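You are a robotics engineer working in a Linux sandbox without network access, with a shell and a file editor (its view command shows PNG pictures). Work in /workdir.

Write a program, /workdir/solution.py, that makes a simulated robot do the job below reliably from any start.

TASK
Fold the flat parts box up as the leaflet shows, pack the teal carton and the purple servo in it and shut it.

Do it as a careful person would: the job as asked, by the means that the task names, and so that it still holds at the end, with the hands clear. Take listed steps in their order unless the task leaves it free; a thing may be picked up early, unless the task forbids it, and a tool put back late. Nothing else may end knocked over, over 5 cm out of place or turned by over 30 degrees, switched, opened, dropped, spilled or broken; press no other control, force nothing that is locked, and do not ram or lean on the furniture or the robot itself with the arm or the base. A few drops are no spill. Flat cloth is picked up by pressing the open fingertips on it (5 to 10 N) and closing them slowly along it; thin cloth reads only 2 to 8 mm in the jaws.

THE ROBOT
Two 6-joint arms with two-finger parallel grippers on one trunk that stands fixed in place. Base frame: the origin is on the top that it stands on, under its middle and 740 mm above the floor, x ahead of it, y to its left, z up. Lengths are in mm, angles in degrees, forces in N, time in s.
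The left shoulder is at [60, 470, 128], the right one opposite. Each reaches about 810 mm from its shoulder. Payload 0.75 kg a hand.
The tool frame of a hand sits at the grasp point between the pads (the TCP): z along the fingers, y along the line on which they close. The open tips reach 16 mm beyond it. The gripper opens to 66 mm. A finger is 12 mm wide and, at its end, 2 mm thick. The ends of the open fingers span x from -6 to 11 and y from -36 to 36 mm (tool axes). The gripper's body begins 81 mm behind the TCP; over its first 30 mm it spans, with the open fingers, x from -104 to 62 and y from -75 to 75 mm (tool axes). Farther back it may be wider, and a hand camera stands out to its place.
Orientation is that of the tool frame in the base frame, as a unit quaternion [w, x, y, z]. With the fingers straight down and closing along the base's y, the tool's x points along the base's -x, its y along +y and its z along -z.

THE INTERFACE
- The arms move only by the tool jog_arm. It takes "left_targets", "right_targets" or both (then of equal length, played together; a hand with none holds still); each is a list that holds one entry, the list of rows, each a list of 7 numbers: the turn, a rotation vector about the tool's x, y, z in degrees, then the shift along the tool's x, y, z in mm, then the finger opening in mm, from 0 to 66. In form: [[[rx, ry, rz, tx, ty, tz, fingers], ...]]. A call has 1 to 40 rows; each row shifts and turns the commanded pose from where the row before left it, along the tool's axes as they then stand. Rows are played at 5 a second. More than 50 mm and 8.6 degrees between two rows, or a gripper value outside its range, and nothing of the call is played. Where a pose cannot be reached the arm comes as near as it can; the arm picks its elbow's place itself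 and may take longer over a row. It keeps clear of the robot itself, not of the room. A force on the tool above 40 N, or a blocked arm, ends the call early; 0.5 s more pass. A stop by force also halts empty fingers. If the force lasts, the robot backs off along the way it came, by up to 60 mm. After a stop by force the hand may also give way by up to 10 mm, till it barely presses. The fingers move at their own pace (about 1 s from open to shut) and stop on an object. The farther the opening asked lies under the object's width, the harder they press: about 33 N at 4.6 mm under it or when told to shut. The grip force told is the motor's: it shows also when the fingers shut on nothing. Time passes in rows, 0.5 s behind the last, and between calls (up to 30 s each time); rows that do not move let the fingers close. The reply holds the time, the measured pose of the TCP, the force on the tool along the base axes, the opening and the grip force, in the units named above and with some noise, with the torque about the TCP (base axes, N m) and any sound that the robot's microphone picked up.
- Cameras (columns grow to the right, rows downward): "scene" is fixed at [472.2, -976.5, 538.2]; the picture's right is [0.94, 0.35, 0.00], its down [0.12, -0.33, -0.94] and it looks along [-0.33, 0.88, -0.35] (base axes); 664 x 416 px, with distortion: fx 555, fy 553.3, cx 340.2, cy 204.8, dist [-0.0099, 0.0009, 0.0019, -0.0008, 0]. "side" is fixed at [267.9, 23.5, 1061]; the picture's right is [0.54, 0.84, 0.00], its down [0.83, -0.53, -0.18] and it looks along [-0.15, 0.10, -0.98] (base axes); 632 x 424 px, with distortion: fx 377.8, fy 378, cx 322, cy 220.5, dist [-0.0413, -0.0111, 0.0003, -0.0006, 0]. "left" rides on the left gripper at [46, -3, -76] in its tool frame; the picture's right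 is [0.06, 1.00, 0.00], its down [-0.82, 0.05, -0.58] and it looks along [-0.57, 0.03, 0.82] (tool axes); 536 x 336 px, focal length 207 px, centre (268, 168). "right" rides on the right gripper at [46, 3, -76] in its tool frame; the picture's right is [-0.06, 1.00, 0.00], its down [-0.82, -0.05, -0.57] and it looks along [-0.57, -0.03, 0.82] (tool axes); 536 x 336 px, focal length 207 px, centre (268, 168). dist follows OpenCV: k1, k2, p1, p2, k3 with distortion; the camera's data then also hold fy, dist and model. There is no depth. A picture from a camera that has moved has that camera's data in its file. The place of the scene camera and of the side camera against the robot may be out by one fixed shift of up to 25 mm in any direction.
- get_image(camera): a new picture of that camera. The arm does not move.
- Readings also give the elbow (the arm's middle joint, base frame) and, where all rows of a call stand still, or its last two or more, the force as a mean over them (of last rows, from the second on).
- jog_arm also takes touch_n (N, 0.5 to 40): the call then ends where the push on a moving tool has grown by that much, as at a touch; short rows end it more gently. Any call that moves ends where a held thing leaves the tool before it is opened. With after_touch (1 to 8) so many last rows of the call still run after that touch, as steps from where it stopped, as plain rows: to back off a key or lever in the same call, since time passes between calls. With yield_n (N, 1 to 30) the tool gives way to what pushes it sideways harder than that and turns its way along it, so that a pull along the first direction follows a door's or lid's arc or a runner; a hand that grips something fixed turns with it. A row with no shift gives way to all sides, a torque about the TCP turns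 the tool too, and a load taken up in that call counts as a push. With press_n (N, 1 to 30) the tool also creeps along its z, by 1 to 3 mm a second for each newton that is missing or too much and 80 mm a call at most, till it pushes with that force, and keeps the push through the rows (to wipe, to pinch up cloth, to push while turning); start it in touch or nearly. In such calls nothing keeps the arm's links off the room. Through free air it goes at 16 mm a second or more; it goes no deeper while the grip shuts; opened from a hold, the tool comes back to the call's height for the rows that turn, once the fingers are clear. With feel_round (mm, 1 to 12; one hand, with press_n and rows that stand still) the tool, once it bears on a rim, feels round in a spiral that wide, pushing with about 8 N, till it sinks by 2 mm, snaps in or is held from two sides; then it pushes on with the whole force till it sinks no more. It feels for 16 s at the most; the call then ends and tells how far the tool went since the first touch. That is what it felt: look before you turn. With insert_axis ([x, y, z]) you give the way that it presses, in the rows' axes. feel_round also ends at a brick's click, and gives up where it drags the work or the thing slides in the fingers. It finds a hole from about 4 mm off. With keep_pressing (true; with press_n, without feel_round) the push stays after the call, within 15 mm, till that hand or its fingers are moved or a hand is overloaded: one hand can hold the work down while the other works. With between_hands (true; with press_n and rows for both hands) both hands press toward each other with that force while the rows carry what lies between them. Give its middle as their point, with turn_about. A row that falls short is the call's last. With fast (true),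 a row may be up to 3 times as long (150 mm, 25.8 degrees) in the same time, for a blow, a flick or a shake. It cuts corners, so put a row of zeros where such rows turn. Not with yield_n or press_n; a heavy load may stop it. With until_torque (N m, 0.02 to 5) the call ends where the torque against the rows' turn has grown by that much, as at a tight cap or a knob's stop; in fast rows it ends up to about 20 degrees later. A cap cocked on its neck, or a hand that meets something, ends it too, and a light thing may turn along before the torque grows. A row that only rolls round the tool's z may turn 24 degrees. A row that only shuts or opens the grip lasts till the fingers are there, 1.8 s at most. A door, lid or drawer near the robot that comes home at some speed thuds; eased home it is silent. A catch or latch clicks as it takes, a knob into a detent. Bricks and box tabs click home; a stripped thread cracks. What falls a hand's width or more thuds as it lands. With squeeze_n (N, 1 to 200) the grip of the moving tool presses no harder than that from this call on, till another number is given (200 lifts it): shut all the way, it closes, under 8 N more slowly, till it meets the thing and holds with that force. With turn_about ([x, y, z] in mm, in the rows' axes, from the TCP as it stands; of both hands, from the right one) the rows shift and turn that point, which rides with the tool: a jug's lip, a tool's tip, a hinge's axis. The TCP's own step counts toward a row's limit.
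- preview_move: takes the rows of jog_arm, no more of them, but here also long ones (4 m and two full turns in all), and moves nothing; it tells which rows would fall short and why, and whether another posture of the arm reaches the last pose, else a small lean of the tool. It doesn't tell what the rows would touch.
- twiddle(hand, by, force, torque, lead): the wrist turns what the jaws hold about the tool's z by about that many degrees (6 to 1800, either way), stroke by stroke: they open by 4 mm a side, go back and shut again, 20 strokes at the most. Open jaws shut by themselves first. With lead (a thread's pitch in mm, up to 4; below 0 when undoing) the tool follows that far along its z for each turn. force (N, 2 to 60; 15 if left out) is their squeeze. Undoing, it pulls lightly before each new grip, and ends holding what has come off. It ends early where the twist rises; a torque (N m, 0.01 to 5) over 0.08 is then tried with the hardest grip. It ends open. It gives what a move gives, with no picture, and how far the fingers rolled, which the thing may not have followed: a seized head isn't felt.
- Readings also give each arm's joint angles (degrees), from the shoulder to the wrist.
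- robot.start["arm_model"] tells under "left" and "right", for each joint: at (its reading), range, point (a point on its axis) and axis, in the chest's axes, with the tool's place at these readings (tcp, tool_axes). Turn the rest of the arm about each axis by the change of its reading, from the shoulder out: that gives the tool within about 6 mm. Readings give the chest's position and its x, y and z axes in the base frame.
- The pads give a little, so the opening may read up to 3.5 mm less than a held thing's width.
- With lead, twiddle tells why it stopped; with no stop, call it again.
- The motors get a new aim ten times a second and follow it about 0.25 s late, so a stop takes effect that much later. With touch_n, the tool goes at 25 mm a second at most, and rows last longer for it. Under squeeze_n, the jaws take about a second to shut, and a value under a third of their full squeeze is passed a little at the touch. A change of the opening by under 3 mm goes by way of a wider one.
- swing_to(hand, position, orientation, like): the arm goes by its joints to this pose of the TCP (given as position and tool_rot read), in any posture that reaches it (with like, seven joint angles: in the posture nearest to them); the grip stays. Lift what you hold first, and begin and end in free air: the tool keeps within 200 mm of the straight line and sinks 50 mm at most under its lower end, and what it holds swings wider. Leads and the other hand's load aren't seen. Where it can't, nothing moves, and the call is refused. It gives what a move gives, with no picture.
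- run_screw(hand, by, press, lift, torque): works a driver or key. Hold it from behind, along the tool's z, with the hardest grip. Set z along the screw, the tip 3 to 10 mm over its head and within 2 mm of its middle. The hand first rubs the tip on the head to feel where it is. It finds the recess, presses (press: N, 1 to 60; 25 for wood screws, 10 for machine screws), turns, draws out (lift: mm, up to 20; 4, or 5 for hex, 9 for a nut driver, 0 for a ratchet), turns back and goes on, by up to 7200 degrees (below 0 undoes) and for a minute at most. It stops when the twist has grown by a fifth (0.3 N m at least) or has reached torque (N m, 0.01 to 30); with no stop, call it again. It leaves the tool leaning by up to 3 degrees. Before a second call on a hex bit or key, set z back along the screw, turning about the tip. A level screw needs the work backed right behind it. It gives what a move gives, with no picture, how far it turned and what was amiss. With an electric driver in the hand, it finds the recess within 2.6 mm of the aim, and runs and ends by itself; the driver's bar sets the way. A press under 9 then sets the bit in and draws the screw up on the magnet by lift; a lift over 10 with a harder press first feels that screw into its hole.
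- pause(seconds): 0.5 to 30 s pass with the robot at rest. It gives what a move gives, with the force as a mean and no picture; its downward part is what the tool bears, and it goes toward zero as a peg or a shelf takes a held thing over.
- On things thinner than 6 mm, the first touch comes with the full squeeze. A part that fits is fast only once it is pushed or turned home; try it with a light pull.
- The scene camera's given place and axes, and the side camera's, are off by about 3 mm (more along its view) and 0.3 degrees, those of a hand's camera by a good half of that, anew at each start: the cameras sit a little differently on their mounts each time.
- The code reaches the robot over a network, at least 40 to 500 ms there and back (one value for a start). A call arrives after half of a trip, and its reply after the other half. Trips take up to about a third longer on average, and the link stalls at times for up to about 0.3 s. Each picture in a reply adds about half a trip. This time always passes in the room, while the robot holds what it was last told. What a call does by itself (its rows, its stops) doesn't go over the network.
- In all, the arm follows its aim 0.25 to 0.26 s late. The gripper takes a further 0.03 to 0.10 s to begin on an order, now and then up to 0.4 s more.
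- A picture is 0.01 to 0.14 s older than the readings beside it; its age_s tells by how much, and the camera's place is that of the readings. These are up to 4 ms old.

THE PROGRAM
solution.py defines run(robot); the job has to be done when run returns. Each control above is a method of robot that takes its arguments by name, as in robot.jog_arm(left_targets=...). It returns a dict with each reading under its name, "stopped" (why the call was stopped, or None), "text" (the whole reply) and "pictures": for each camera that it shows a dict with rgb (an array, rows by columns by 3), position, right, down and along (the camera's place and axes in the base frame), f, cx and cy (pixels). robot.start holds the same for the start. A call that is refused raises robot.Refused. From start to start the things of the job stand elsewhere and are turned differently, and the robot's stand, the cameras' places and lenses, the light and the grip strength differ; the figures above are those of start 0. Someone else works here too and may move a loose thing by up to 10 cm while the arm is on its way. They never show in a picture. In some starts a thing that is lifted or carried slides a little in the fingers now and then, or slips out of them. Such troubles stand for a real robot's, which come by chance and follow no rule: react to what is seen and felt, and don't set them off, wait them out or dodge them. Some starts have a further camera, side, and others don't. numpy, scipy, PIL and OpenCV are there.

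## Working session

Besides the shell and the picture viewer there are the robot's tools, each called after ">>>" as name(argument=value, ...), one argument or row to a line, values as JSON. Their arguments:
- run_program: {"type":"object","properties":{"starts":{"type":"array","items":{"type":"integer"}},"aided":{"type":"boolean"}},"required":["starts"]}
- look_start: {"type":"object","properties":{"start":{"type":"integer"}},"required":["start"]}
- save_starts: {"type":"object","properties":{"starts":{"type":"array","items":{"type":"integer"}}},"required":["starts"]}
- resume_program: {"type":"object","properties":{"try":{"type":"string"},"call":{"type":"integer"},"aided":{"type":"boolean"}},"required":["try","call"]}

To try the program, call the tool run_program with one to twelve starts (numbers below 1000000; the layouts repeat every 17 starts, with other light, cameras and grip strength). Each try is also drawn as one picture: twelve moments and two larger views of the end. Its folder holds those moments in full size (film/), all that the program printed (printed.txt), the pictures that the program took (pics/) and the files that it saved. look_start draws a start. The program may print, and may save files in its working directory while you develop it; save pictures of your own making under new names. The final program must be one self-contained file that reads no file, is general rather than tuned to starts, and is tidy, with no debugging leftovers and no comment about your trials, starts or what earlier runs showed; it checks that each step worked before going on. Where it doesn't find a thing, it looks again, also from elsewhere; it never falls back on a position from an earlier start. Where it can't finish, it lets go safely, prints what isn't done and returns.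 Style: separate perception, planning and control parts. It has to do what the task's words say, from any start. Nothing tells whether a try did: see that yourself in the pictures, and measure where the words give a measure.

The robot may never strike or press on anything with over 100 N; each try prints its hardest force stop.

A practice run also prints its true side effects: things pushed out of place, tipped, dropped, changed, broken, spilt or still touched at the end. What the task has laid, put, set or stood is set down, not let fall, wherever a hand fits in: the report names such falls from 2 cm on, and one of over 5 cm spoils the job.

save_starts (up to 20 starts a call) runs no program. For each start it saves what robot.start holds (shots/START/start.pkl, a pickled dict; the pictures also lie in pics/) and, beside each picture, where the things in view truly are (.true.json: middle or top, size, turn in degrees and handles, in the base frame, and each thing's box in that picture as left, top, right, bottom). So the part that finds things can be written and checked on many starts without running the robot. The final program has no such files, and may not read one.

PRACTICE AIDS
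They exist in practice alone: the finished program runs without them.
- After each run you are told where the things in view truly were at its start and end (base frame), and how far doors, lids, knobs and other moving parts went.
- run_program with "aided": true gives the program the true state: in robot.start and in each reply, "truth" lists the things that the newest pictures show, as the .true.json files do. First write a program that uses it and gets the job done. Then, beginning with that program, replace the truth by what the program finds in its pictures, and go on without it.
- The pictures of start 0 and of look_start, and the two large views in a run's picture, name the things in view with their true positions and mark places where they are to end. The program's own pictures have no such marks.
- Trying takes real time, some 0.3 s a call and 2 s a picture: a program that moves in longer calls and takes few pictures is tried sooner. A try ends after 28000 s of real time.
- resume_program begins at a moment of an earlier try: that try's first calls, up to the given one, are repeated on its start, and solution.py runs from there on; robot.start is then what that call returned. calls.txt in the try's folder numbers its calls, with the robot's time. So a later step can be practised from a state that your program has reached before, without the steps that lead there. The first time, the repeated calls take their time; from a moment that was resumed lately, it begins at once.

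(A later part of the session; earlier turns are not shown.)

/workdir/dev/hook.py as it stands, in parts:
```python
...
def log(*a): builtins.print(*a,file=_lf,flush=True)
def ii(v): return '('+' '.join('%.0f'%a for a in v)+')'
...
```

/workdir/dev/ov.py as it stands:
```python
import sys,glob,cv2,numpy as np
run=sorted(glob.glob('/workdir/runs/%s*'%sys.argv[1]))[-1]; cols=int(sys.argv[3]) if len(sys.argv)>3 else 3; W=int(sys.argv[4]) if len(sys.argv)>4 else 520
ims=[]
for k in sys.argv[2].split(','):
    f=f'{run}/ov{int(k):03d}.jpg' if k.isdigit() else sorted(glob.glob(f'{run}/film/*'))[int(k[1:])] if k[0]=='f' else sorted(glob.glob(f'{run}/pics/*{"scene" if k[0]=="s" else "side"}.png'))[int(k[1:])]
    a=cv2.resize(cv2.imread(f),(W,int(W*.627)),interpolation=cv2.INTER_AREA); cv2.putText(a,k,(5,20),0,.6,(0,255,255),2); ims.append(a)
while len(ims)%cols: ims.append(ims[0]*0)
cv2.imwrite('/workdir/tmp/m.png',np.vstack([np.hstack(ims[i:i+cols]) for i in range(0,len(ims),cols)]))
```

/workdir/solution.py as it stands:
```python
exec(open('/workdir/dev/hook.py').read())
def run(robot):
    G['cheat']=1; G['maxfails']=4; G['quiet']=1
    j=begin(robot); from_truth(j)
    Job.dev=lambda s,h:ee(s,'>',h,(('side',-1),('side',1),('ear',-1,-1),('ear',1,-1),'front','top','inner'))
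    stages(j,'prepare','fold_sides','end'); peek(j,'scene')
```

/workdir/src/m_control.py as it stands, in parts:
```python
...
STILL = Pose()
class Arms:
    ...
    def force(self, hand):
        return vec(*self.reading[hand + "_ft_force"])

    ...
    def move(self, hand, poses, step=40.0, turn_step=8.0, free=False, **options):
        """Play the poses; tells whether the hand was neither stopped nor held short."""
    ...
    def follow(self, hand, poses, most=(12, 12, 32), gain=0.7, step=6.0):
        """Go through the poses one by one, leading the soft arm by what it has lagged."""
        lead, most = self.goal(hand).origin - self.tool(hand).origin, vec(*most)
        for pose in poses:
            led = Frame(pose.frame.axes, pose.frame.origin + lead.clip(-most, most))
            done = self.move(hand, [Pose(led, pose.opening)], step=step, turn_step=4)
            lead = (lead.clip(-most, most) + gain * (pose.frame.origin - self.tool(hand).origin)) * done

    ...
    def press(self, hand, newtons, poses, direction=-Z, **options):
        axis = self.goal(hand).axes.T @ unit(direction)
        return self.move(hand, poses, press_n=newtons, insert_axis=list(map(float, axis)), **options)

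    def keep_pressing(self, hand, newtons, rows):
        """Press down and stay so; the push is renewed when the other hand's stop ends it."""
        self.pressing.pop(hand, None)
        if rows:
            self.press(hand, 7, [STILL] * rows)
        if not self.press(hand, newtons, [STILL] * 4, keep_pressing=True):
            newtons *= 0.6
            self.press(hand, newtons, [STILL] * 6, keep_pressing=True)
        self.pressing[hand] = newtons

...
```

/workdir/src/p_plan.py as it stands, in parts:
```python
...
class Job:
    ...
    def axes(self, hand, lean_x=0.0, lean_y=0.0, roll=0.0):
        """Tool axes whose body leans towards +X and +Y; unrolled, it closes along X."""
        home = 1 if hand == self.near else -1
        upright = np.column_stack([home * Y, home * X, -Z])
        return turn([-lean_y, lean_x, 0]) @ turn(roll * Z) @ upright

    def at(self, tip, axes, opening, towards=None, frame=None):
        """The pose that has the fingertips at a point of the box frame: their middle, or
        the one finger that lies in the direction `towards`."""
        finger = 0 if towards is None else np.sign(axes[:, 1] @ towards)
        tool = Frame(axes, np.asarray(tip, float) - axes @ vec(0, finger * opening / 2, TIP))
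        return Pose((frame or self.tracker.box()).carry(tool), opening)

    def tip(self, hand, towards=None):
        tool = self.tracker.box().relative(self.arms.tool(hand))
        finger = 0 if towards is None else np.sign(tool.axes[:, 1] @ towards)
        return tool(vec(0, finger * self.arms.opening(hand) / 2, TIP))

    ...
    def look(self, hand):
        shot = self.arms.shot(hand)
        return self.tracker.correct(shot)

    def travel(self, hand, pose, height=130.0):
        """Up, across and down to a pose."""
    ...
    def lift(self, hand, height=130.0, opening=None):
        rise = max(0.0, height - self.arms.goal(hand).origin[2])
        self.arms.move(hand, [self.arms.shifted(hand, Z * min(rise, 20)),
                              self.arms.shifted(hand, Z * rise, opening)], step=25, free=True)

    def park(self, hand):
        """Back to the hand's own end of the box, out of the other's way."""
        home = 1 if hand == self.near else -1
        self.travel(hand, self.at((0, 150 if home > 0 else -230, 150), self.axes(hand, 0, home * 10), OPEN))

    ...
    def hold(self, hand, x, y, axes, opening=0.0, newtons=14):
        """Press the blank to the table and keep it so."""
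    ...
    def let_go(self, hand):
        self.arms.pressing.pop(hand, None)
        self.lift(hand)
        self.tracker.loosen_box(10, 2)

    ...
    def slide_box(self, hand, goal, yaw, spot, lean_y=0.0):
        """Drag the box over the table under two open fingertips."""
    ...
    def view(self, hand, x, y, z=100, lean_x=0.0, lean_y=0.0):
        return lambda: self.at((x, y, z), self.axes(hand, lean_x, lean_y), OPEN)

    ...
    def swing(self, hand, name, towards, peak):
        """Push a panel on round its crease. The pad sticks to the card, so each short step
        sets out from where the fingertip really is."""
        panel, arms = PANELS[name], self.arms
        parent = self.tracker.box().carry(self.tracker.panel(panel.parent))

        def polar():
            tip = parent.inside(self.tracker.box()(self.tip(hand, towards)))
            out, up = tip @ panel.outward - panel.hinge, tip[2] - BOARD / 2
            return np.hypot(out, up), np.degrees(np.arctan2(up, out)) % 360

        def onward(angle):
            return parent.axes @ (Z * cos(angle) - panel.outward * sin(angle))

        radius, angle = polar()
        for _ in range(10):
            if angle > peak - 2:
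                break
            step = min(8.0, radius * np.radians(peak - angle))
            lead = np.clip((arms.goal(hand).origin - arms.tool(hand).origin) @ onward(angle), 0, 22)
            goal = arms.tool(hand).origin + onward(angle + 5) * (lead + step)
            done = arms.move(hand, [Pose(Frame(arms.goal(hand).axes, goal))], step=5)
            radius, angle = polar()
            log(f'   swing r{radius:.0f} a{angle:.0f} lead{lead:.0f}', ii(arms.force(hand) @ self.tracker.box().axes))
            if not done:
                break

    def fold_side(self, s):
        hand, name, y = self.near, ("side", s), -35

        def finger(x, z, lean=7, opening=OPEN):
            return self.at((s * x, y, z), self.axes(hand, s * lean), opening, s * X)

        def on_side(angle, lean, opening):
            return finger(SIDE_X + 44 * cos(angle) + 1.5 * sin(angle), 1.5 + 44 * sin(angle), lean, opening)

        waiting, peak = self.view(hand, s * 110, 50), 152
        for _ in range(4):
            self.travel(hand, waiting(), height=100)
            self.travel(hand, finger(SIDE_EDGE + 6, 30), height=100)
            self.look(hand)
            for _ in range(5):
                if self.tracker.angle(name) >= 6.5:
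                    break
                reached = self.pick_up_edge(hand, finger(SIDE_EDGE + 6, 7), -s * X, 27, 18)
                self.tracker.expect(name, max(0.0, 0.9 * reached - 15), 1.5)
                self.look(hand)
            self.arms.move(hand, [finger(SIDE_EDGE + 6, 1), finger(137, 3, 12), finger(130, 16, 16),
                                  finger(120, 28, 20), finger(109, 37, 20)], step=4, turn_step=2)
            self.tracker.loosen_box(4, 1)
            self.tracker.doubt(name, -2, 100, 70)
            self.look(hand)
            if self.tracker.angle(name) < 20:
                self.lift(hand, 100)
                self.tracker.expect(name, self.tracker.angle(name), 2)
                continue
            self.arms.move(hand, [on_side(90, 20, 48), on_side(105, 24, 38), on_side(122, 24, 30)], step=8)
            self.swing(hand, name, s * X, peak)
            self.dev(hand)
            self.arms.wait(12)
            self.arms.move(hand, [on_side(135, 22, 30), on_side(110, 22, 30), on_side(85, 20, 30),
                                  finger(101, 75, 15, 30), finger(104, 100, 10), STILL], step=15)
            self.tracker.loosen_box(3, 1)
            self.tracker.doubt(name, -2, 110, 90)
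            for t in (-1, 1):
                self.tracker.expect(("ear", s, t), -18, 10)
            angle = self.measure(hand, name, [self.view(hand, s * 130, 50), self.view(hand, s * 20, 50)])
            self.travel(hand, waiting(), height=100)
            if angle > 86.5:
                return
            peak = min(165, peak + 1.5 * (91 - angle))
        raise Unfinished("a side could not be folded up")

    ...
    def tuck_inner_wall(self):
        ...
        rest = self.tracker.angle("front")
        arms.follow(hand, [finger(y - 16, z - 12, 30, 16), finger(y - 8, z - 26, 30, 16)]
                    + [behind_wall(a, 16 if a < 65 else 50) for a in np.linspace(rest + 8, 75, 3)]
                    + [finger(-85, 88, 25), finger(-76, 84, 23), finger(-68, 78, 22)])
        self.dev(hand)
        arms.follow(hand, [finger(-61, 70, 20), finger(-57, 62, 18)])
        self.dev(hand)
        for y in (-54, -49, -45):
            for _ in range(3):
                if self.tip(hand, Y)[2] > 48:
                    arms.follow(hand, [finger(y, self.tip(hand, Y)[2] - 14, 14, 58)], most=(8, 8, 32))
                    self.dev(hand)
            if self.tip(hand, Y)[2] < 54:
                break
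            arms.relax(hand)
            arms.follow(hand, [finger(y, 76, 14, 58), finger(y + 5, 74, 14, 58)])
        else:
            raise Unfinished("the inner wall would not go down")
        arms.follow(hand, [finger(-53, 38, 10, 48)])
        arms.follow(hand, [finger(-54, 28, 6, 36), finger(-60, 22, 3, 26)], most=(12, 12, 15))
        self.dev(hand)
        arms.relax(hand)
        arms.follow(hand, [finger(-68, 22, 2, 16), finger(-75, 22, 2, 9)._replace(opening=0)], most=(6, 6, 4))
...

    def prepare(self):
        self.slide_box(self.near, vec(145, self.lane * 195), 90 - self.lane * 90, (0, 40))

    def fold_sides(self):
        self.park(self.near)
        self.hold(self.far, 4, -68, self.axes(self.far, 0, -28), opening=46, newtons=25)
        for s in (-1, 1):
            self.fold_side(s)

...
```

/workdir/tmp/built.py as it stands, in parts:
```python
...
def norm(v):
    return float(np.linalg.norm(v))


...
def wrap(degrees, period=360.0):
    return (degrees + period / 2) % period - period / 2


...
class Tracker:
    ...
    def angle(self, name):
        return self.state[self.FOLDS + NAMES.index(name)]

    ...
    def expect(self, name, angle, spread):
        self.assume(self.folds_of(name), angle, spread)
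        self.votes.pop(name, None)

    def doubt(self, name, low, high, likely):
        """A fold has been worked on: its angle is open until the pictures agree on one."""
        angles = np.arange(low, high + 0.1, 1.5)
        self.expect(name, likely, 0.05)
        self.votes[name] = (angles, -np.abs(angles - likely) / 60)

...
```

```bash
cd /workdir; W=190 dev/L
```

```text
/workdir/runs/049_start12
== prepare call 1 t1
== fold_sides call 9 t16
 picked 29
 L5r 24/55 (139 -211 175) T(140 -212 174) s-=11/11
 L6r 25/62 (137 -214 174) T(136 -214 172) s-=47/48[8]
 swing r40 a123 lead9 (-7 -6 5)
 swing r40 a135 lead6 (-3 -2 10)
 swing r38 a140 lead6 (-4 2 19)
 swing r39 a147 lead11 (-2 7 29)
 swing r39 a153 lead14 (-0 10 31)
> t76 s-=159 s+=0 e--=-67 e+-=0 front=0 top=-0 inner=-0 (-44 -34 25) F(-0 10 31) g28 lean(-23 1) T(136 -214 2 172 0)
 L7r 25/67 (139 -214 174) T(136 -214 172) s-=96/98[1] e--=-45/-18 e-+=-44/-18
 L8r 20/40 (137 -213 172) T(136 -214 172) s-=96/96[17]
 picked 29
 L10r 25/53 (159 -214 176) T(157 -214 176) s+=11/11
 L11r 24/56 (161 -219 176) T(160 -214 177) s+=54/55[8]
 swing r43 a123 lead6 (5 3 8)
 swing r42 a132 lead6 (6 6 11)
 swing r39 a136 lead8 (10 10 18)
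 !82 stopped in row 2 (right hand): the force on the tool passed 
#84 swing837 N (51 -46 31) lag(1 -0 0) F(1 2 2) g30 q(95 1 130 -30 56 27) 
 swing r36 a139 lead13 (1 2 2)
> t147 s-=96 s+=134 e--=-44 e+-=-3 front=0 top=-0 inner=-0 (51 -46 31) F(1 2 2) g30 lean(25 2) T(161 -218 2 177 0)
 L12r 27/59 (164 -225 176) T(163 -225 177) s+=78/78[0] e+-=-1/-18 e++=-1/-18
 L13r 30/61 (164 -224 176) T(163 -225 177) s+=78/76[13]
 L15r 22/49 (160 -227 176) T(163 -226 177) s+=78/84[7]
 swing r43 a124 lead4 (3 -0 6)
 swing r44 a136 lead5 (3 -0 8)
 swing r45 a145 lead4 (3 1 13)
 swing r45 a151 lead5 (5 8 23)
 swing r46 a158 lead9 (7 13 31)
 swing r47 a166 lead11 (6 13 34)
> t188 s-=96 s+=162 e--=-44 e+-=-79 front=0 top=-0 inner=-0 (33 -36 19) F(6 13 34) g29 lean(24 1) T(163 -226 1 177 0)
 L16r 26/59 (163 -227 176) T(163 -226 177) s+=97/100[2] e+-=-45/-18 e++=-45/-18
 L17r 20/40 (166 -226 177) T(163 -227 177) s+=97/97[17]
== end call 110 t210
 peek scene ('(163 -227 2 177)', 0) e++=-45 s+=97 e+-=-45 e--=-44 s-=96 e-+=-44
111 210.6 s get_image
/workdir/runs/049_start4
== prepare call 1 t2
== fold_sides call 8 t14
 picked 29
 L5r 22/51 (129 -204 180) T(130 -206 -179) s-=10/11
 L6r 23/63 (129 -206 179) T(128 -208 180) s-=50/50[9]
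 swing r41 a124 lead8 (-9 -5 4)
 swing r38 a131 lead5 (-5 -1 9)
 swing r36 a137 lead8 (-8 1 16)
 swing r36 a143 lead13 (-3 10 30)
 swing r35 a149 lead17 (0 12 36)
 swing r36 a158 lead19 (-1 8 32)
> t68 s-=161 s+=0 e--=-76 e+-=0 front=0 top=-0 inner=-0 (-46 -37 20) F(-1 8 32) g28 lean(-23 1) T(128 -208 2 180 0)
 !49 stopped in row 10 (right hand): the force on the tool passed
#51 fold_side876 N (-80 -21 33) lag(-0 4 -4) F(-1 2 -8) g30 q(54 14 110 12 74 -39) 
 L7r 15/36 (129 -208 179) T(128 -209 179) s-=96/97[4] e--=-45/-18 e-+=-45/-18
 !53 stopped in row 3 (right hand): the force on the tool passed 
#55 travel713 N (-82 -6 39) lag(-0 4 -6) F(-0 1 -8) g61 q(53 14 109 10 79 -37) 
 !56 stopped in row 3 (right hand): the force on the tool passed 
#58 travel713 N (-82 10 52) lag(-4 1 0) F(2 6 -1) g66 q(52 14 108 8 86 -35) 
 !59 stopped in row 6 (left hand): the force on the tool passed i
#61 travel713 N (-6 7 84) lag(-3 2 -0) F(0 4 -2) g66 q(72 -4 121 1 76 -23) 
 !63 stopped in row 4 (right hand): the force on the tool passed 
#65 settle613 N (22 -1 71) lag(-0 -0 1) F(1 2 -3) g66 q(78 -5 124 0 71 -23) 
UNFINISHED dev: too many failed moves
 peek scene ('(126 -210 2 179)', 0) s-=96 e--=-45 e-+=-45
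66 104.9 s get_image
```

```bash
cd /workdir; sed -n 44,66p runs/049_start4/calls.txt | cut -c1-200; python3 dev/ov.py 049_start4 f7,f8,f9,7,8,f11 3 520
```

```text
44 65.9 s jog_arm
45 66.9 s jog_arm
46 67.7 s jog_arm
47 67.7 s get_image
48 80.4 s pause
49 83.1 s jog_arm
50 84.5 s jog_arm
51 85.9 s jog_arm
52 86.0 s get_image
53 88.3 s jog_arm
54 89.7 s jog_arm
55 91.2 s jog_arm
56 92.3 s jog_arm
57 93.9 s jog_arm
58 95.4 s jog_arm
59 97.1 s jog_arm
60 98.6 s jog_arm
61 100.0 s jog_arm
62 100.1 s get_image
63 102.0 s jog_arm
64 103.4 s jog_arm
65 104.8 s jog_arm
66 104.9 s get_image
```

View /workdir/tmp/m.png

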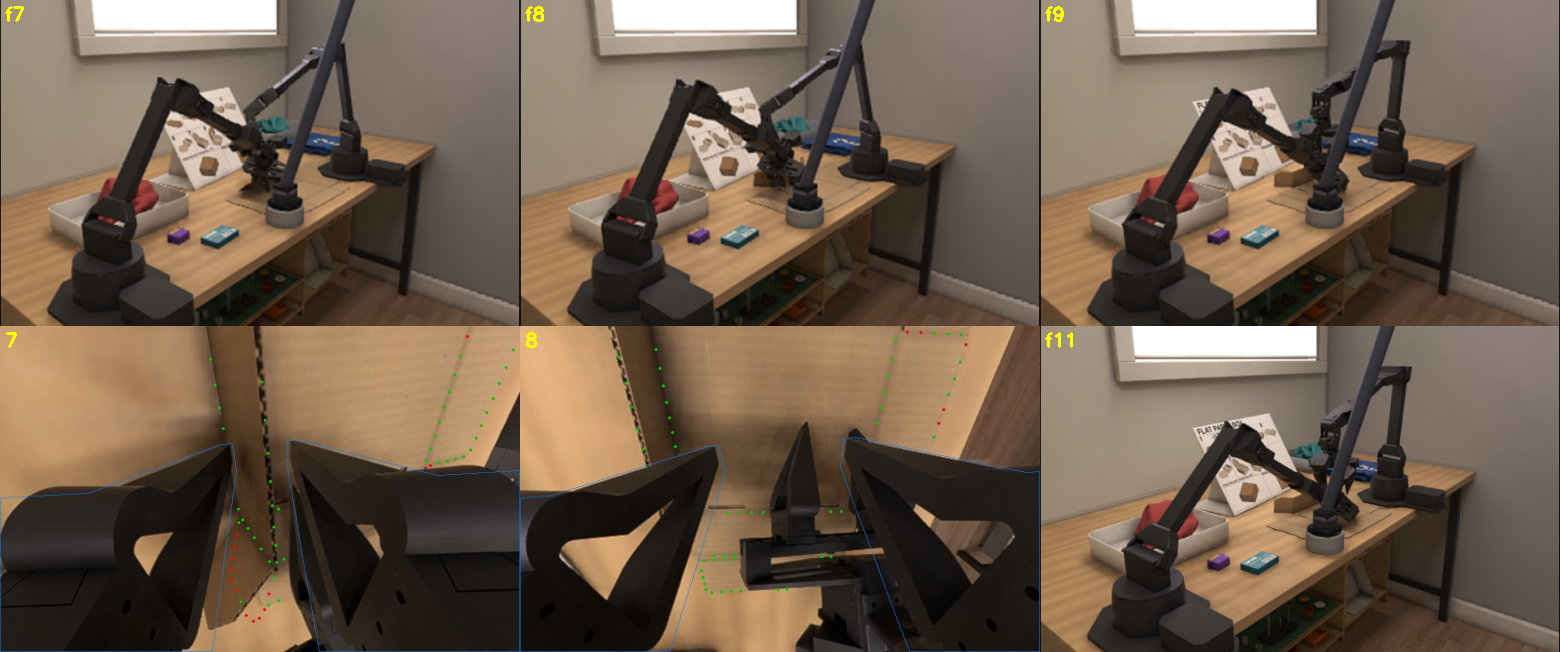

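```bash
cd /workdir; python3 - <<'E'
p='/workdir/src/p_plan.py'; s=open(p).read()
s=s.replace('''        hand, name, y = self.near, ("side", s), -35

        def finger(x, z, lean=7, opening=OPEN):
            return self.at((s * x, y, z), self.axes(hand, s * lean), opening, s * X)

        def on_side(angle, lean, opening):
            return finger(SIDE_X + 44 * cos(angle) + 1.5 * sin(angle), 1.5 + 44 * sin(angle), lean, opening)
''','''        hand, name = self.near, ("side", s)

        def finger(x, z, lean=7, opening=OPEN, lean_y=0):
            return self.at((s * x, -30, z), self.axes(hand, s * lean, lean_y), opening, s * X)

        def on_side(angle, lean, opening):
            x, z = SIDE_X + 44 * cos(angle) + 1.5 * sin(angle), 1.5 + 44 * sin(angle)
            return finger(x, z, lean, opening, np.interp(angle, (70, 120), (0, 16)))
''')
s=s.replace('''[on_side(135, 22, 30), on_side(110, 22, 30), on_side(85, 20, 30),
                                  finger(101, 75, 15, 30), finger(104, 100, 10), STILL]''','''[on_side(135, 24, 26), on_side(110, 24, 26), on_side(88, 20, 26),
                                  finger(101, 75, 15, 26), finger(104, 100, 10), STILL]''')
s=s.replace("on_side(122, 24, 30)]","on_side(122, 26, 26)]")
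s=s.replace("self.view(hand, s * 110, 50), 152","self.view(hand, s * 110, 50), 151")
s=s.replace('self.tracker.expect(("ear", s, t), -18, 10)','self.tracker.expect(("ear", s, t), -25, 12)')
s=s.replace('''            self.travel(hand, waiting(), height=100)
            if angle > 86.5:''','''            for t in (-1, 1):
                self.tracker.doubt(("ear", s, t), -55, 5, np.interp(angle, (78, 88, 96), (0, -15, -45)))
            self.travel(hand, waiting(), height=100)
            self.look(hand)
            if angle > 86.5:''')
s=s.replace("self.axes(self.far, 0, -28), opening=46","self.axes(self.far, 0, -32), opening=46")
open(p,'w').write(s)
E
sed -i "s/stages(j,'prepare','fold_sides','end')/stages(j,'prepare','fold_sides','fold_back_ears','fold_front_ears','fold_front','advance','tuck_inner_wall','end')/" solution.py
```

```text
(no output)
```

>>> run_program(
  starts=[4,12],
  aided=true,
)

```text
start 4: the program ran to its end; ended at 253 s after 153 calls; force stops 5, the hardest at 42 N; side effects: post box is still touched; post box front is still touched; post box right side is still touched; post box right front ear is still touched; picture: runs/050_start4/film.png
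truly, at the start (base frame, mm): flat parts box middle [182.0, -202.0, 2.0], turned -176.0 degrees; teal carton middle [59.0, 181.0, 8.0], turned -84.0 degrees; flat parts box inside top [182.0, -204.0, 3.0], turned -176.0 degrees; purple servo middle [138.0, 244.0, 10.0], turned -82.0 degrees; flat parts box left front ear middle [294.0, -86.0, 2.0], turned to -0.0 degrees (shut 90.0, open 0.0); red t-shirt middle [337.0, 247.0, 40.0]; flat parts box inner wall middle [169.0, -27.0, 2.0], turned to -0.0 degrees (shut 90.0, open 0.0); box leaflet middle [470.0, -198.0, 133.0], turned -81.0 degrees; flat parts box wall top middle [172.0, -59.0, 2.0], turned to -0.0 degrees (shut 90.0, open 0.0); white basket middle [325.0, 265.0, 30.0], turned -90.0 degrees; flat parts box front wall middle [174.0, -91.0, 2.0], turned to -0.0 degrees (shut 90.0, open 0.0); flat parts box left side middle [303.0, -193.0, 2.0], turned to 0.0 degrees (shut 90.0, open 0.0); flat parts box left back ear middle [310.0, -300.0, 2.0], turned to 0.0 degrees (shut 90.0, open 0.0); flat parts box back wall middle [191.0, -312.0, 2.0], turned to -0.0 degrees (shut 90.0, open 0.0); flat parts box left lid wing middle [308.0, -413.0, 2.0], turned to 0.0 degrees (shut 90.0, open 0.0); flat parts box lid middle [198.0, -418.0, 2.0], turned to 0.0 degrees (shut 90.0, open 0.0)
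truly, at the end (base frame, mm): flat parts box middle [260.0, -196.0, 2.0], turned -164.0 degrees; teal carton middle [59.0, 181.0, 8.0], turned -84.0 degrees; flat parts box inside top [260.0, -198.0, 3.0], turned -164.0 degrees; purple servo middle [138.0, 244.0, 10.0], turned -82.0 degrees; flat parts box right side middle [169.0, -222.0, 31.0], turned to 85.2 degrees (shut 90.0, open 0.0); flat parts box right front ear middle [119.0, -151.0, 28.0], turned to -83.0 degrees (shut 90.0, open 0.0); flat parts box front wall middle [230.0, -90.0, 2.0], turned to 0.0 degrees (shut 90.0, open 0.0); flat parts box right back ear middle [199.0, -325.0, 30.0], turned to 0.3 degrees (shut 90.0, open 0.0); flat parts box back wall middle [290.0, -303.0, 2.0], turned to 0.0 degrees (shut 90.0, open 0.0); flat parts box left side middle [348.0, -171.0, 31.0], turned to 89.9 degrees (shut 90.0, open 0.0); flat parts box wall top middle [221.0, -58.0, 2.0], turned to 0.1 degrees (shut 90.0, open 0.0); flat parts box inner wall middle [212.0, -28.0, 2.0], turned to 0.0 degrees (shut 90.0, open 0.0); flat parts box left front ear middle [337.0, -68.0, 31.0], turned to -36.0 degrees (shut 90.0, open 0.0); flat parts box left back ear middle [392.0, -265.0, 31.0], turned to -36.3 degrees (shut 90.0, open 0.0); flat parts box lid middle [319.0, -404.0, 2.0], turned to -0.0 degrees (shut 90.0, open 0.0); flat parts box right lid wing middle [214.0, -437.0, 2.0], turned to 0.1 degrees (shut 90.0, open 0.0)
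truly, parts that move: flat parts box left front ear turns from 90 (shut) to 0 (open) degrees: -0 at the start, -74.1 to -0 on the way, -36 at the end; flat parts box inner wall turns from 90 (shut) to 0 (open) degrees: -0 at the start, -0 to -0 on the way, 0 at the end; flat parts box wall top turns from 90 (shut) to 0 (open) degrees: -0 at the start, -0 to 0.1 on the way, 0.1 at the end; flat parts box front wall turns from 90 (shut) to 0 (open) degrees: -0 at the start, -0 to 0.2 on the way, 0 at the end; flat parts box left side turns from 90 (shut) to 0 (open) degrees: 0 at the start, 0 to 159.7 on the way, 89.9 at the end; flat parts box left back ear turns from 90 (shut) to 0 (open) degrees: 0 at the start, -74.3 to 0.2 on the way, -36.3 at the end; flat parts box back wall turns from 90 (shut) to 0 (open) degrees: -0 at the start, -0.1 to 0.1 on the way, 0 at the end; flat parts box left lid wing turns from 90 (shut) to 0 (open) degrees: 0 at the start, 0 to 0.1 on the way, 0.1 at the end

start 12: the program ran to its end; ended at 270 s after 146 calls; force stops 2, the hardest at 41 N; side effects: post box front is still touched; post box right front ear is still touched; picture: runs/050_start12/film.png
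truly, at the start (base frame, mm): flat parts box middle [150.0, -128.0, 2.0], turned 172.0 degrees; teal carton middle [18.0, 239.0, 8.0], turned 15.0 degrees; flat parts box inside top [150.0, -130.0, 3.0], turned 172.0 degrees; purple servo middle [119.0, 213.0, 10.0], turned -28.0 degrees; red t-shirt middle [337.0, 247.0, 40.0]; flat parts box left side middle [270.0, -146.0, 2.0], turned to 0.0 degrees (shut 90.0, open 0.0); box leaflet middle [475.0, -232.0, 133.0], turned -89.0 degrees; flat parts box left front ear middle [285.0, -40.0, 2.0], turned to -0.0 degrees (shut 90.0, open 0.0); white basket middle [325.0, 265.0, 30.0], turned -90.0 degrees; flat parts box left back ear middle [254.0, -253.0, 2.0], turned to 0.0 degrees (shut 90.0, open 0.0); flat parts box front wall middle [167.0, -19.0, 2.0], turned to -0.0 degrees (shut 90.0, open 0.0); flat parts box wall top middle [171.0, 13.0, 2.0], turned to -0.0 degrees (shut 90.0, open 0.0); flat parts box inner wall middle [176.0, 45.0, 2.0], turned to -0.0 degrees (shut 90.0, open 0.0); flat parts box back wall middle [134.0, -238.0, 2.0], turned to -0.0 degrees (shut 90.0, open 0.0); flat parts box left lid wing middle [226.0, -362.0, 2.0], turned to 0.0 degrees (shut 90.0, open 0.0); flat parts box right side middle [31.0, -111.0, 2.0], turned to -0.0 degrees (shut 90.0, open 0.0)
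truly, at the end (base frame, mm): flat parts box middle [196.0, -208.0, 2.0], turned -167.0 degrees; teal carton middle [18.0, 239.0, 8.0], turned 15.0 degrees; flat parts box inside top [196.0, -210.0, 3.0], turned -167.0 degrees; purple servo middle [119.0, 213.0, 10.0], turned -28.0 degrees; flat parts box right front ear middle [67.0, -129.0, 27.0], turned to -12.1 degrees (shut 90.0, open 0.0); flat parts box front wall middle [170.0, -100.0, 2.0], turned to 0.0 degrees (shut 90.0, open 0.0); flat parts box wall top middle [163.0, -69.0, 2.0], turned to 0.0 degrees (shut 90.0, open 0.0); flat parts box right side middle [97.0, -231.0, 29.0], turned to 70.0 degrees (shut 90.0, open 0.0); flat parts box inner wall middle [155.0, -38.0, 2.0], turned to 0.0 degrees (shut 90.0, open 0.0); flat parts box right back ear middle [116.0, -337.0, 27.0], turned to -12.4 degrees (shut 90.0, open 0.0); flat parts box back wall middle [221.0, -316.0, 2.0], turned to -0.1 degrees (shut 90.0, open 0.0); flat parts box left front ear middle [278.0, -84.0, 31.0], turned to -37.4 degrees (shut 90.0, open 0.0); flat parts box left side middle [284.0, -187.0, 31.0], turned to 90.8 degrees (shut 90.0, open 0.0); flat parts box right lid wing middle [140.0, -447.0, 2.0], turned to 0.1 degrees (shut 90.0, open 0.0); flat parts box lid middle [245.0, -419.0, 2.0], turned to 0.1 degrees (shut 90.0, open 0.0); flat parts box left back ear middle [325.0, -282.0, 31.0], turned to -37.7 degrees (shut 90.0, open 0.0)
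truly, parts that move: flat parts box left side turns from 90 (shut) to 0 (open) degrees: 0 at the start, 0 to 160.8 on the way, 90.8 at the end; flat parts box left front ear turns from 90 (shut) to 0 (open) degrees: -0 at the start, -75.5 to -0 on the way, -37.4 at the end; flat parts box left back ear turns from 90 (shut) to 0 (open) degrees: 0 at the start, -75.5 to 0.2 on the way, -37.7 at the end; flat parts box front wall turns from 90 (shut) to 0 (open) degrees: -0 at the start, -0 to 0.2 on the way, 0 at the end; flat parts box wall top turns from 90 (shut) to 0 (open) degrees: -0 at the start, -0 to -0 on the way, 0 at the end; flat parts box inner wall turns from 90 (shut) to 0 (open) degrees: -0 at the start, -0 to -0 on the way, 0 at the end; flat parts box back wall turns from 90 (shut) to 0 (open) degrees: -0 at the start, -0.2 to 0.1 on the way, -0.1 at the end; flat parts box left lid wing turns from 90 (shut) to 0 (open) degrees: 0 at the start, 0 to 0.1 on the way, 0.1 at the end
```

```bash
cd /workdir; W=170 dev/L
```

```text
/workdir/runs/050_start12
== prepare call 1 t1
== fold_sides call 9 t16
 picked 29
 L5r 23/55 (140 -210 175) T(141 -211 175) s-=10/11
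 L6r 24/60 (138 -212 174) T(137 -213 173) s-=45/44[9]
 swing r37 a122 lead4 (-5 -1 6)
 swing r37 a134 lead7 (-2 2 10)
 swing r35 a139 lead7 (-4 7 23)
 !45 stopped in row 2 (right hand): the force on the tool passed 
#47 swing837 N (-55 -31 29) lag(-2 1 0) F(-1 2 5) g26 q(42 6 127 36 60 -64) 
 swing r33 a139 lead12 (-1 2 5)
> t79 s-=141 s+=0 e--=-16 e+-=0 front=0 top=-0 inner=-0 (-55 -31 29) F(-1 2 5) g26 lean(-24 18) T(139 -217 2 175 0)
 L7r 24/63 (142 -219 177) T(141 -223 176) s-=83/82[3] e--=-6/-25 e-+=-6/-25
 L8r 24/54 (141 -219 176) T(141 -223 176) s-=83/82[11]
 L9r 41/86 (141 -219 176) T(141 -223 176) e--=-6/-6[2] e-+=-6/-14[0]
 L10r 15/31 (141 -220 176) T(141 -224 176) e--=-6/-6[8] e-+=-6/-14[0]
 L11r 26/59 (143 -221 177) T(141 -224 176) s-=83/82[9] e-+=-6/-14[0]
 swing r40 a130 lead0 (-8 -5 1)
 swing r40 a138 lead1 (-4 -2 8)
 swing r40 a143 lead3 (-5 3 18)
 swing r40 a147 lead8 (-4 7 30)
 swing r40 a158 lead13 (-0 11 31)
 !67 stopped in row 2 (right hand): the force on the tool passed 
#69 swing837 N (-46 -27 23) lag(-3 1 0) F(-0 4 7) g24 q(42 6 128 34 60 -67) 
 swing r39 a154 lead13 (-0 4 7)
> t127 s-=158 s+=0 e--=-68 e+-=0 front=0 top=-0 inner=-0 (-46 -27 23) F(-0 4 7) g24 lean(-24 17) T(142 -227 2 177 0)
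 L12r 27/58 (144 -224 178) T(143 -228 178) s-=92/72[0] e--=-38/-25 e-+=-38/-25
 L13r 21/57 (144 -224 178) T(143 -228 178) s-=92/92[16]
 L14r 36/75 (144 -224 178) T(143 -228 178) e--=-38/-37[7] e-+=-38/-37[2]
 L15r 25/58 (148 -226 178) T(143 -228 178) e-+=-38/-37[2]
 picked 11
 L16r 25/52 (172 -225 181) T(168 -226 -178) e-+=-38/-37[2]
 picked 15
 L17r 23/48 (198 -221 185) T(197 -219 -173) e-+=-38/-37[2]
 picked 30
 L18r 20/42 (219 -215 188) T(220 -211 -170) e-+=-38/-37[2] s+=12/12
 L19r 17/37 (220 -219 188) T(220 -211 -170) e-+=-38/-37[2] s+=55/58[7]
 swing r40 a112 lead12 (17 13 15)
 swing r41 a129 lead14 (14 14 16)
 swing r42 a143 lead10 (14 13 21)
 swing r42 a149 lead8 (16 16 28)
> t233 s-=91 s+=146 e--=-38 e+-=-24 front=0 top=-0 inner=-0 (43 -38 29) F(16 16 28) g27 lean(26 15) T(220 -211 2 -170 0)
 L20r 16/56 (217 -219 188) T(218 -211 -170) e-+=-38/-37[2] s+=146/90[-2] e+-=-27/-25 e++=-27/-25
 L21r 14/50 (218 -217 189) T(217 -211 -170) e-+=-38/-37[2] s+=145/73[-0]
 L22r 20/84 (216 -214 189) T(217 -211 -170) e-+=-38/-36[4] s+=145/73[-7]
 CHEAT s+ 73 145.1
 L23r 23/56 (217 -216 190) T(216 -211 -169) e-+=-38/-36[5] e+-=-25/-22[3] e++=-25/-30[0]
== fold_back_ears call 142 t262
#143 drag748 F (85 -87 9) lag(0 0 0) F(-9 3 13) g46 q(83 34 94 41 6 -42) left hand out of reach, approached as far as the arm can: row 11 (row 11: the arm would meet the 
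#144 keep_pressing643 F (-1 -45 9) lag(0 0 0) F(-8 3 14) g46 q(83 34 94 41 6 -42) left hand out of reach, approached as far as the arm can: row 1 (row 1: the arm would me
#145 keep_pressing645 F (-1 -44 9) lag(0 0 0) F(-8 -0 19) g46 q(83 34 94 45 6 -46) left hand out of reach, approached as far as the arm can: row 3 (row 3: the arm would m
UNFINISHED dev: too many failed moves
 peek scene ('(196 -208 2 -167)', 0) e+-=-12 s+=70 e++=-12 e--=-37 s-=91 e-+=-38
146 269.4 s get_image
/workdir/runs/050_start4
== prepare call 1 t2
== fold_sides call 8 t14
 picked 30
 L5r 23/55 (129 -205 180) T(129 -206 -179) s-=8/12
 L6r 25/60 (126 -207 179) T(124 -208 179) s-=50/50[8]
 swing r40 a125 lead2 (-6 -1 6)
 swing r39 a133 lead5 (-7 -1 10)
 swing r37 a136 lead7 (-7 3 20)
 swing r35 a141 lead13 (-4 12 33)
 !45 stopped in row 2 (right hand): the force on the tool passed 
#47 swing837 N (-53 -35 29) lag(-1 0 1) F(1 3 5) g26 q(47 6 126 37 58 -62) 
 swing r35 a140 lead18 (1 3 5)
> t70 s-=146 s+=0 e--=-28 e+-=0 front=0 top=-0 inner=-0 (-53 -35 29) F(1 3 5) g26 lean(-24 18) T(124 -208 2 179 0)
 L7r 24/61 (127 -210 179) T(125 -211 179) s-=84/86[5] e--=-14/-25 e-+=-14/-25
 L8r 40/81 (127 -211 178) T(125 -212 179) e--=-14/-14[6] e-+=-14/-22[1]
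 L9r 19/40 (127 -211 179) T(125 -212 179) e-+=-14/-22[1]
 L10r 26/61 (127 -212 179) T(125 -213 179) s-=78/79[8] e-+=-14/-22[1]
 swing r39 a128 lead3 (-9 -8 -0)
 swing r38 a137 lead3 (-8 -5 6)
 swing r38 a141 lead5 (-5 1 20)
 swing r38 a146 lead10 (-3 6 28)
 !64 stopped in row 2 (right hand): the force on the tool passed 
#66 swing837 N (-49 -26 25) lag(-2 0 0) F(-3 1 5) g24 q(46 6 129 37 58 -65) 
 swing r37 a150 lead14 (-3 1 5)
> t110 s-=157 s+=0 e--=-67 e+-=0 front=0 top=-0 inner=-0 (-49 -26 25) F(-3 1 5) g24 lean(-24 17) T(124 -215 2 179 0)
 L11r 25/58 (127 -215 179) T(125 -216 179) s-=92/70[0] e--=-36/-25 e-+=-36/-25
 L12r 24/59 (128 -215 179) T(125 -216 179) s-=92/94[16]
 L13r 37/74 (128 -215 179) T(125 -216 179) e--=-36/-36[6] e-+=-36/-36[2]
 L14r 22/57 (131 -217 180) T(125 -216 179) e-+=-36/-36[2]
 picked 4
 L15r 24/53 (150 -218 180) T(146 -216 -179) e-+=-36/-36[2]
 picked 4
 L16r 24/52 (168 -218 182) T(165 -214 -177) e-+=-36/-36[2]
 picked 3
 L17r 22/47 (188 -216 184) T(186 -211 -175) e-+=-36/-36[2]
 picked 28
 L18r 14/31 (215 -208 190) T(217 -200 -169) e-+=-36/-36[2] s+=10/10
 L19r 13/30 (218 -212 190) T(219 -198 -167) e-+=-36/-36[2] s+=50/50[6]
 swing r31 a100 lead16 (24 12 13)
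 swing r23 a112 lead22 (28 15 14)
 swing r17 a156 lead22 (20 8 7)
> t209 s-=90 s+=74 e--=-36 e+-=-10 front=0 top=-0 inner=-0 (64 -51 14) F(20 8 7) g28 lean(24 17) T(236 -191 2 -165 0)
 L20r 15/44 (224 -213 191) T(242 -192 -163) e-+=-36/-36[2] s+=50/67[0] e+-=-1/-25 e++=0/-25
 L21r 20/50 (231 -205 195) T(242 -192 -163) e-+=-36/-36[2] s+=50/54[12]
 L22r 34/75 (231 -204 195) T(242 -192 -163) e-+=-36/-36[2] e+-=-1/-2[2] e++=0/5[0]
 !141 stopped in row 5 (right hand): the force on the tool passed 
#143 travel713 N (121 -29 47) lag(-0 3 0) F(0 2 -1) g66 q(83 -7 133 -10 54 -15) 
 L23r 11/25 (232 -205 195) T(242 -192 -162) e-+=-36/-36[2] e+-=-1/-2[5] e++=0/5[0]
 !145 stopped in row 8 (right hand): the force on the tool passed 
#147 fold_side864 N (112 -35 43) lag(-0 -0 0) F(-0 1 -1) g66 q(82 -7 134 -11 50 -11) 
 L24r 8/22 (231 -201 194) T(242 -192 -162) e-+=-36/-36[2] s+=50/52[5] e++=0/5[0]
 !150 stopped in row 2 (right hand): the force on the tool passed 
#152 swing837 N (60 -32 46) lag(-1 2 -1) F(1 2 0) g32 q(78 -13 145 -36 26 2) 
UNFINISHED dev: too many failed moves
 peek scene ('(260 -196 2 -164)', 0) s+=85 e+-=-83 s-=90 e--=-36 e-+=-36
153 253.2 s get_image
```

```bash
cd /workdir; python3 - <<'E'
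p='/workdir/src/p_plan.py'; s=open(p).read()
s=s.replace("self.axes(self.far, 0, -32), opening=46","self.axes(self.far, 0, -28), opening=46")
s=s.replace("SIDE_X + 44 * cos(angle) + 1.5 * sin(angle), 1.5 + 44 * sin(angle)","SIDE_X + 49 * cos(angle) + 1.5 * sin(angle), 1.5 + 49 * sin(angle)")
s=s.replace("finger(120, 28, 20), finger(109, 37, 20)]","finger(123, 32, 20), finger(113, 44, 20)]")
s=s.replace("self.arms.move(hand, [on_side(90, 20, 48), on_side(105, 24, 38), on_side(122, 26, 26)], step=8)",
"self.arms.follow(hand, [on_side(78, 20, 56), on_side(98, 22, 42), on_side(122, 26, 26)], most=(8, 8, 12))")
s=s.replace("step = min(8.0, radius * np.radians(peak - angle))","step = min(radius * np.radians(peak - angle), np.interp(norm(arms.force(hand)), (18, 32), (8, 3)))")
s=s.replace('''            if angle > peak - 2:
                break''','''            if angle > peak - 2 or norm(arms.force(hand)) > 35:
                break''')
s=s.replace("self.view(hand, s * 110, 50), 151","self.view(hand, s * 110, 50), 152")
s=s.replace('''            for _ in range(5):
                if self.tracker.angle(name) >= 6.5:
                    break
''','''            for _ in range(5):
                if self.tracker.angle(name) >= 6.5:
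                    break
                if self.hold_has_slipped():
                    self.hold_front()
                    self.travel(hand, waiting(), height=100)
                    self.travel(hand, finger(SIDE_EDGE + 6, 30), height=100)
                    self.look(hand)
''')
s=s.replace('''    def fold_sides(self):
        self.park(self.near)
        self.hold(self.far, 4, -68, self.axes(self.far, 0, -28), opening=46, newtons=25)
''','''    def hold_has_slipped(self):
        askew = abs(wrap(self.tracker.state[5], 180))
        return norm(self.tip(self.far)[:2] - (4, -68)) > 20 or askew > 9

    def hold_front(self):
        """Bring the blank to the work place and hold its floor down with the far hand."""
        if self.far in self.arms.pressing:
            self.lift(self.near)
            self.let_go(self.far)
            self.travel(self.far, self.view(self.far, 0, -200, 130, lean_y=-14)())
        self.slide_box(self.near, vec(145, self.lane * 195), 90 - self.lane * 90, (0, 40))
        self.park(self.near)
        self.hold(self.far, 4, -68, self.axes(self.far, 0, -28), opening=46, newtons=25)

    def fold_sides(self):
        self.hold_front()
''')
s=s.replace('''    def prepare(self):
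        self.slide_box(self.near, vec(145, self.lane * 195), 90 - self.lane * 90, (0, 40))

''','')
open(p,'w').write(s)
p='/workdir/src/m_control.py'; s=open(p).read()
s=s.replace('''        if not self.press(hand, newtons, [STILL] * 4, keep_pressing=True):
            newtons *= 0.6
            self.press(hand, newtons, [STILL] * 6, keep_pressing=True)
''','''        for _ in range(3):
            if not self.press(hand, newtons, [STILL] * 4, keep_pressing=True):
                newtons *= 0.75
            elif self.force(hand)[2] > 0.9 * newtons:
                break
        log('   holds', hand, newtons, ii(self.force(hand)))
''')
open(p,'w').write(s)
E
sed -i "s/'prepare',//" solution.py; grep -n "holds\|kp" runs/035_start4/log.txt | head; grep -n "keep_pressing" runs/03[0-5]*/log.txt | head -8 | cut -c1-150
```

```text
runs/031_start12/log.txt:7:#14 keep_pressing628 F (-1 -57 8) lag(-5 10 4) F(1 -10 26) g46  
runs/031_start12/log.txt:29:#85 keep_pressing628 F (3 -71 8) lag(-13 18 4) F(1 -7 34) g46  
runs/031_start12/log.txt:32:#88 keep_pressing628 F (-1 -63 9) lag(-16 26 4) F(3 -15 18) g46  
runs/031_start12/log.txt:38:#97 keep_pressing628 F (0 -58 9) lag(-19 36 4) F(3 -16 27) g46  
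runs/031_start4/log.txt:7:#13 keep_pressing628 F (1 -56 8) lag(-2 10 4) F(0 -8 25) g46  
runs/031_start4/log.txt:29:#100 keep_pressing628 F (1 -69 8) lag(-17 21 6) F(-2 -9 32) g46  
runs/031_start4/log.txt:31:#102 keep_pressing628 F (1 -69 8) lag(-17 21 6) F(-2 -8 32) g46  
runs/031_start4/log.txt:34:#105 keep_pressing628 F (-0 -58 9) lag(-18 31 6) F(0 -13 16) g46  
```

>>> run_program(
  starts=[4,12],
  aided=true,
)

```text
start 4: the program ran to its end; ended at 297 s after 181 calls; force stops 3, the hardest at 46 N; side effects: post box is still touched; picture: runs/051_start4/film.png
truly, at the start (base frame, mm): flat parts box middle [182.0, -202.0, 2.0], turned -176.0 degrees; teal carton middle [59.0, 181.0, 8.0], turned -84.0 degrees; flat parts box inside top [182.0, -204.0, 3.0], turned -176.0 degrees; purple servo middle [138.0, 244.0, 10.0], turned -82.0 degrees; flat parts box left front ear middle [294.0, -86.0, 2.0], turned to -0.0 degrees (shut 90.0, open 0.0); red t-shirt middle [337.0, 247.0, 40.0]; flat parts box inner wall middle [169.0, -27.0, 2.0], turned to -0.0 degrees (shut 90.0, open 0.0); box leaflet middle [470.0, -198.0, 133.0], turned -81.0 degrees; flat parts box wall top middle [172.0, -59.0, 2.0], turned to -0.0 degrees (shut 90.0, open 0.0); white basket middle [325.0, 265.0, 30.0], turned -90.0 degrees; flat parts box front wall middle [174.0, -91.0, 2.0], turned to -0.0 degrees (shut 90.0, open 0.0); flat parts box left side middle [303.0, -193.0, 2.0], turned to 0.0 degrees (shut 90.0, open 0.0); flat parts box left back ear middle [310.0, -300.0, 2.0], turned to 0.0 degrees (shut 90.0, open 0.0); flat parts box back wall middle [191.0, -312.0, 2.0], turned to -0.0 degrees (shut 90.0, open 0.0); flat parts box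 left lid wing middle [308.0, -413.0, 2.0], turned to 0.0 degrees (shut 90.0, open 0.0); flat parts box lid middle [198.0, -418.0, 2.0], turned to 0.0 degrees (shut 90.0, open 0.0)
truly, at the end (base frame, mm): flat parts box middle [189.0, -189.0, 2.0], turned -162.0 degrees; teal carton middle [59.0, 181.0, 8.0], turned -84.0 degrees; flat parts box inside top [190.0, -191.0, 3.0], turned -162.0 degrees; purple servo middle [138.0, 244.0, 10.0], turned -82.0 degrees; flat parts box right back ear middle [137.0, -319.0, 30.0], turned to -0.6 degrees (shut 90.0, open 0.0); flat parts box front wall middle [156.0, -83.0, 2.0], turned to 0.2 degrees (shut 90.0, open 0.0); flat parts box right side middle [104.0, -216.0, 31.0], turned to 94.7 degrees (shut 90.0, open 0.0); flat parts box back wall middle [223.0, -295.0, 2.0], turned to 0.0 degrees (shut 90.0, open 0.0); flat parts box wall top middle [146.0, -53.0, 2.0], turned to -0.0 degrees (shut 90.0, open 0.0); flat parts box right front ear middle [55.0, -127.0, 32.0], turned to -42.6 degrees (shut 90.0, open 0.0); flat parts box right lid wing middle [151.0, -431.0, 2.0], turned to 0.2 degrees (shut 90.0, open 0.0); flat parts box left side middle [279.0, -160.0, 31.0], turned to 83.9 degrees (shut 90.0, open 0.0); flat parts box inner wall middle [136.0, -22.0, 2.0], turned to -0.0 degrees (shut 90.0, open 0.0); flat parts box lid middle [255.0, -395.0, 2.0], turned to -0.0 degrees (shut 90.0, open 0.0); flat parts box left front ear middle [269.0, -60.0, 28.0], turned to -44.6 degrees (shut 90.0, open 0.0); flat parts box left back ear middle [276.0, -245.0, 33.0], turned to 86.9 degrees (shut 90.0, open 0.0)
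truly, parts that move: flat parts box left front ear turns from 90 (shut) to 0 (open) degrees: -0 at the start, -78.6 to -0 on the way, -44.6 at the end; flat parts box inner wall turns from 90 (shut) to 0 (open) degrees: -0 at the start, -0 to -0 on the way, -0 at the end; flat parts box wall top turns from 90 (shut) to 0 (open) degrees: -0 at the start, -0 to -0 on the way, -0 at the end; flat parts box front wall turns from 90 (shut) to 0 (open) degrees: -0 at the start, -0 to 1.4 on the way, 0.2 at the end; flat parts box left side turns from 90 (shut) to 0 (open) degrees: 0 at the start, 0 to 161.1 on the way, 83.9 at the end; flat parts box left back ear turns from 90 (shut) to 0 (open) degrees: 0 at the start, -78.5 to 157.5 on the way, 86.9 at the end; flat parts box back wall turns from 90 (shut) to 0 (open) degrees: -0 at the start, -1.3 to -0 on the way, 0 at the end; flat parts box left lid wing turns from 90 (shut) to 0 (open) degrees: 0 at the start, 0 to 0.1 on the way, 0.1 at the end

start 12: the program ran to its end; ended at 357 s after 186 calls; force stops 0; side effects: post box is still touched; picture: runs/051_start12/film.png
truly, at the start (base frame, mm): flat parts box middle [150.0, -128.0, 2.0], turned 172.0 degrees; teal carton middle [18.0, 239.0, 8.0], turned 15.0 degrees; flat parts box inside top [150.0, -130.0, 3.0], turned 172.0 degrees; purple servo middle [119.0, 213.0, 10.0], turned -28.0 degrees; red t-shirt middle [337.0, 247.0, 40.0]; flat parts box left side middle [270.0, -146.0, 2.0], turned to 0.0 degrees (shut 90.0, open 0.0); box leaflet middle [475.0, -232.0, 133.0], turned -89.0 degrees; flat parts box left front ear middle [285.0, -40.0, 2.0], turned to -0.0 degrees (shut 90.0, open 0.0); white basket middle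 [325.0, 265.0, 30.0], turned -90.0 degrees; flat parts box left back ear middle [254.0, -253.0, 2.0], turned to 0.0 degrees (shut 90.0, open 0.0); flat parts box front wall middle [167.0, -19.0, 2.0], turned to -0.0 degrees (shut 90.0, open 0.0); flat parts box wall top middle [171.0, 13.0, 2.0], turned to -0.0 degrees (shut 90.0, open 0.0); flat parts box inner wall middle [176.0, 45.0, 2.0], turned to -0.0 degrees (shut 90.0, open 0.0); flat parts box back wall middle [134.0, -238.0, 2.0], turned to -0.0 degrees (shut 90.0, open 0.0); flat parts box left lid wing middle [226.0, -362.0, 2.0], turned to 0.0 degrees (shut 90.0, open 0.0); flat parts box right side middle [31.0, -111.0, 2.0], turned to -0.0 degrees (shut 90.0, open 0.0)
truly, at the end (base frame, mm): flat parts box middle [163.0, -183.0, 2.0], turned 169.0 degrees; teal carton middle [18.0, 239.0, 8.0], turned 15.0 degrees; flat parts box inside top [163.0, -185.0, 3.0], turned 169.0 degrees; purple servo middle [119.0, 213.0, 10.0], turned -28.0 degrees; flat parts box back wall middle [142.0, -292.0, 2.0], turned to 0.2 degrees (shut 90.0, open 0.0); flat parts box left back ear middle [214.0, -275.0, 35.0], turned to 86.5 degrees (shut 90.0, open 0.0); flat parts box right back ear middle [77.0, -249.0, 38.0], turned to 84.4 degrees (shut 90.0, open 0.0); flat parts box left front ear middle [245.0, -117.0, 35.0], turned to 85.4 degrees (shut 90.0, open 0.0); flat parts box left side middle [258.0, -202.0, 30.0], turned to 79.3 degrees (shut 90.0, open 0.0); flat parts box right side middle [65.0, -164.0, 29.0], turned to 73.2 degrees (shut 90.0, open 0.0); flat parts box front wall middle [184.0, -74.0, 2.0], turned to -0.0 degrees (shut 90.0, open 0.0); flat parts box right front ear middle [108.0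, -92.0, 38.0], turned to 88.3 degrees (shut 90.0, open 0.0); flat parts box wall top middle [190.0, -43.0, 2.0], turned to 4.9 degrees (shut 90.0, open 0.0); flat parts box lid middle [121.0, -395.0, 2.0], turned to -0.2 degrees (shut 90.0, open 0.0); flat parts box inner wall middle [196.0, -11.0, 5.0], turned to 0.1 degrees (shut 90.0, open 0.0); flat parts box left lid wing middle [228.0, -420.0, 2.0], turned to 0.1 degrees (shut 90.0, open 0.0)
truly, parts that move: flat parts box left side turns from 90 (shut) to 0 (open) degrees: 0 at the start, 0 to 160.8 on the way, 79.3 at the end; flat parts box left front ear turns from 90 (shut) to 0 (open) degrees: -0 at the start, -77.4 to 154.3 on the way, 85.4 at the end; flat parts box left back ear turns from 90 (shut) to 0 (open) degrees: 0 at the start, -77.4 to 156.1 on the way, 86.5 at the end; flat parts box front wall turns from 90 (shut) to 0 (open) degrees: -0 at the start, -0 to 9 on the way, -0 at the end; flat parts box wall top turns from 90 (shut) to 0 (open) degrees: -0 at the start, -0.1 to 19.6 on the way, 4.9 at the end; flat parts box inner wall turns from 90 (shut) to 0 (open) degrees: -0 at the start, -0 to 14.7 on the way, 0.1 at the end; flat parts box back wall turns from 90 (shut) to 0 (open) degrees: -0 at the start, -0.4 to 0.3 on the way, 0.2 at the end; flat parts box left lid wing turns from 90 (shut) to 0 (open) degrees: 0 at the start, 0 to 0.1 on the way, 0.1 at the end
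```

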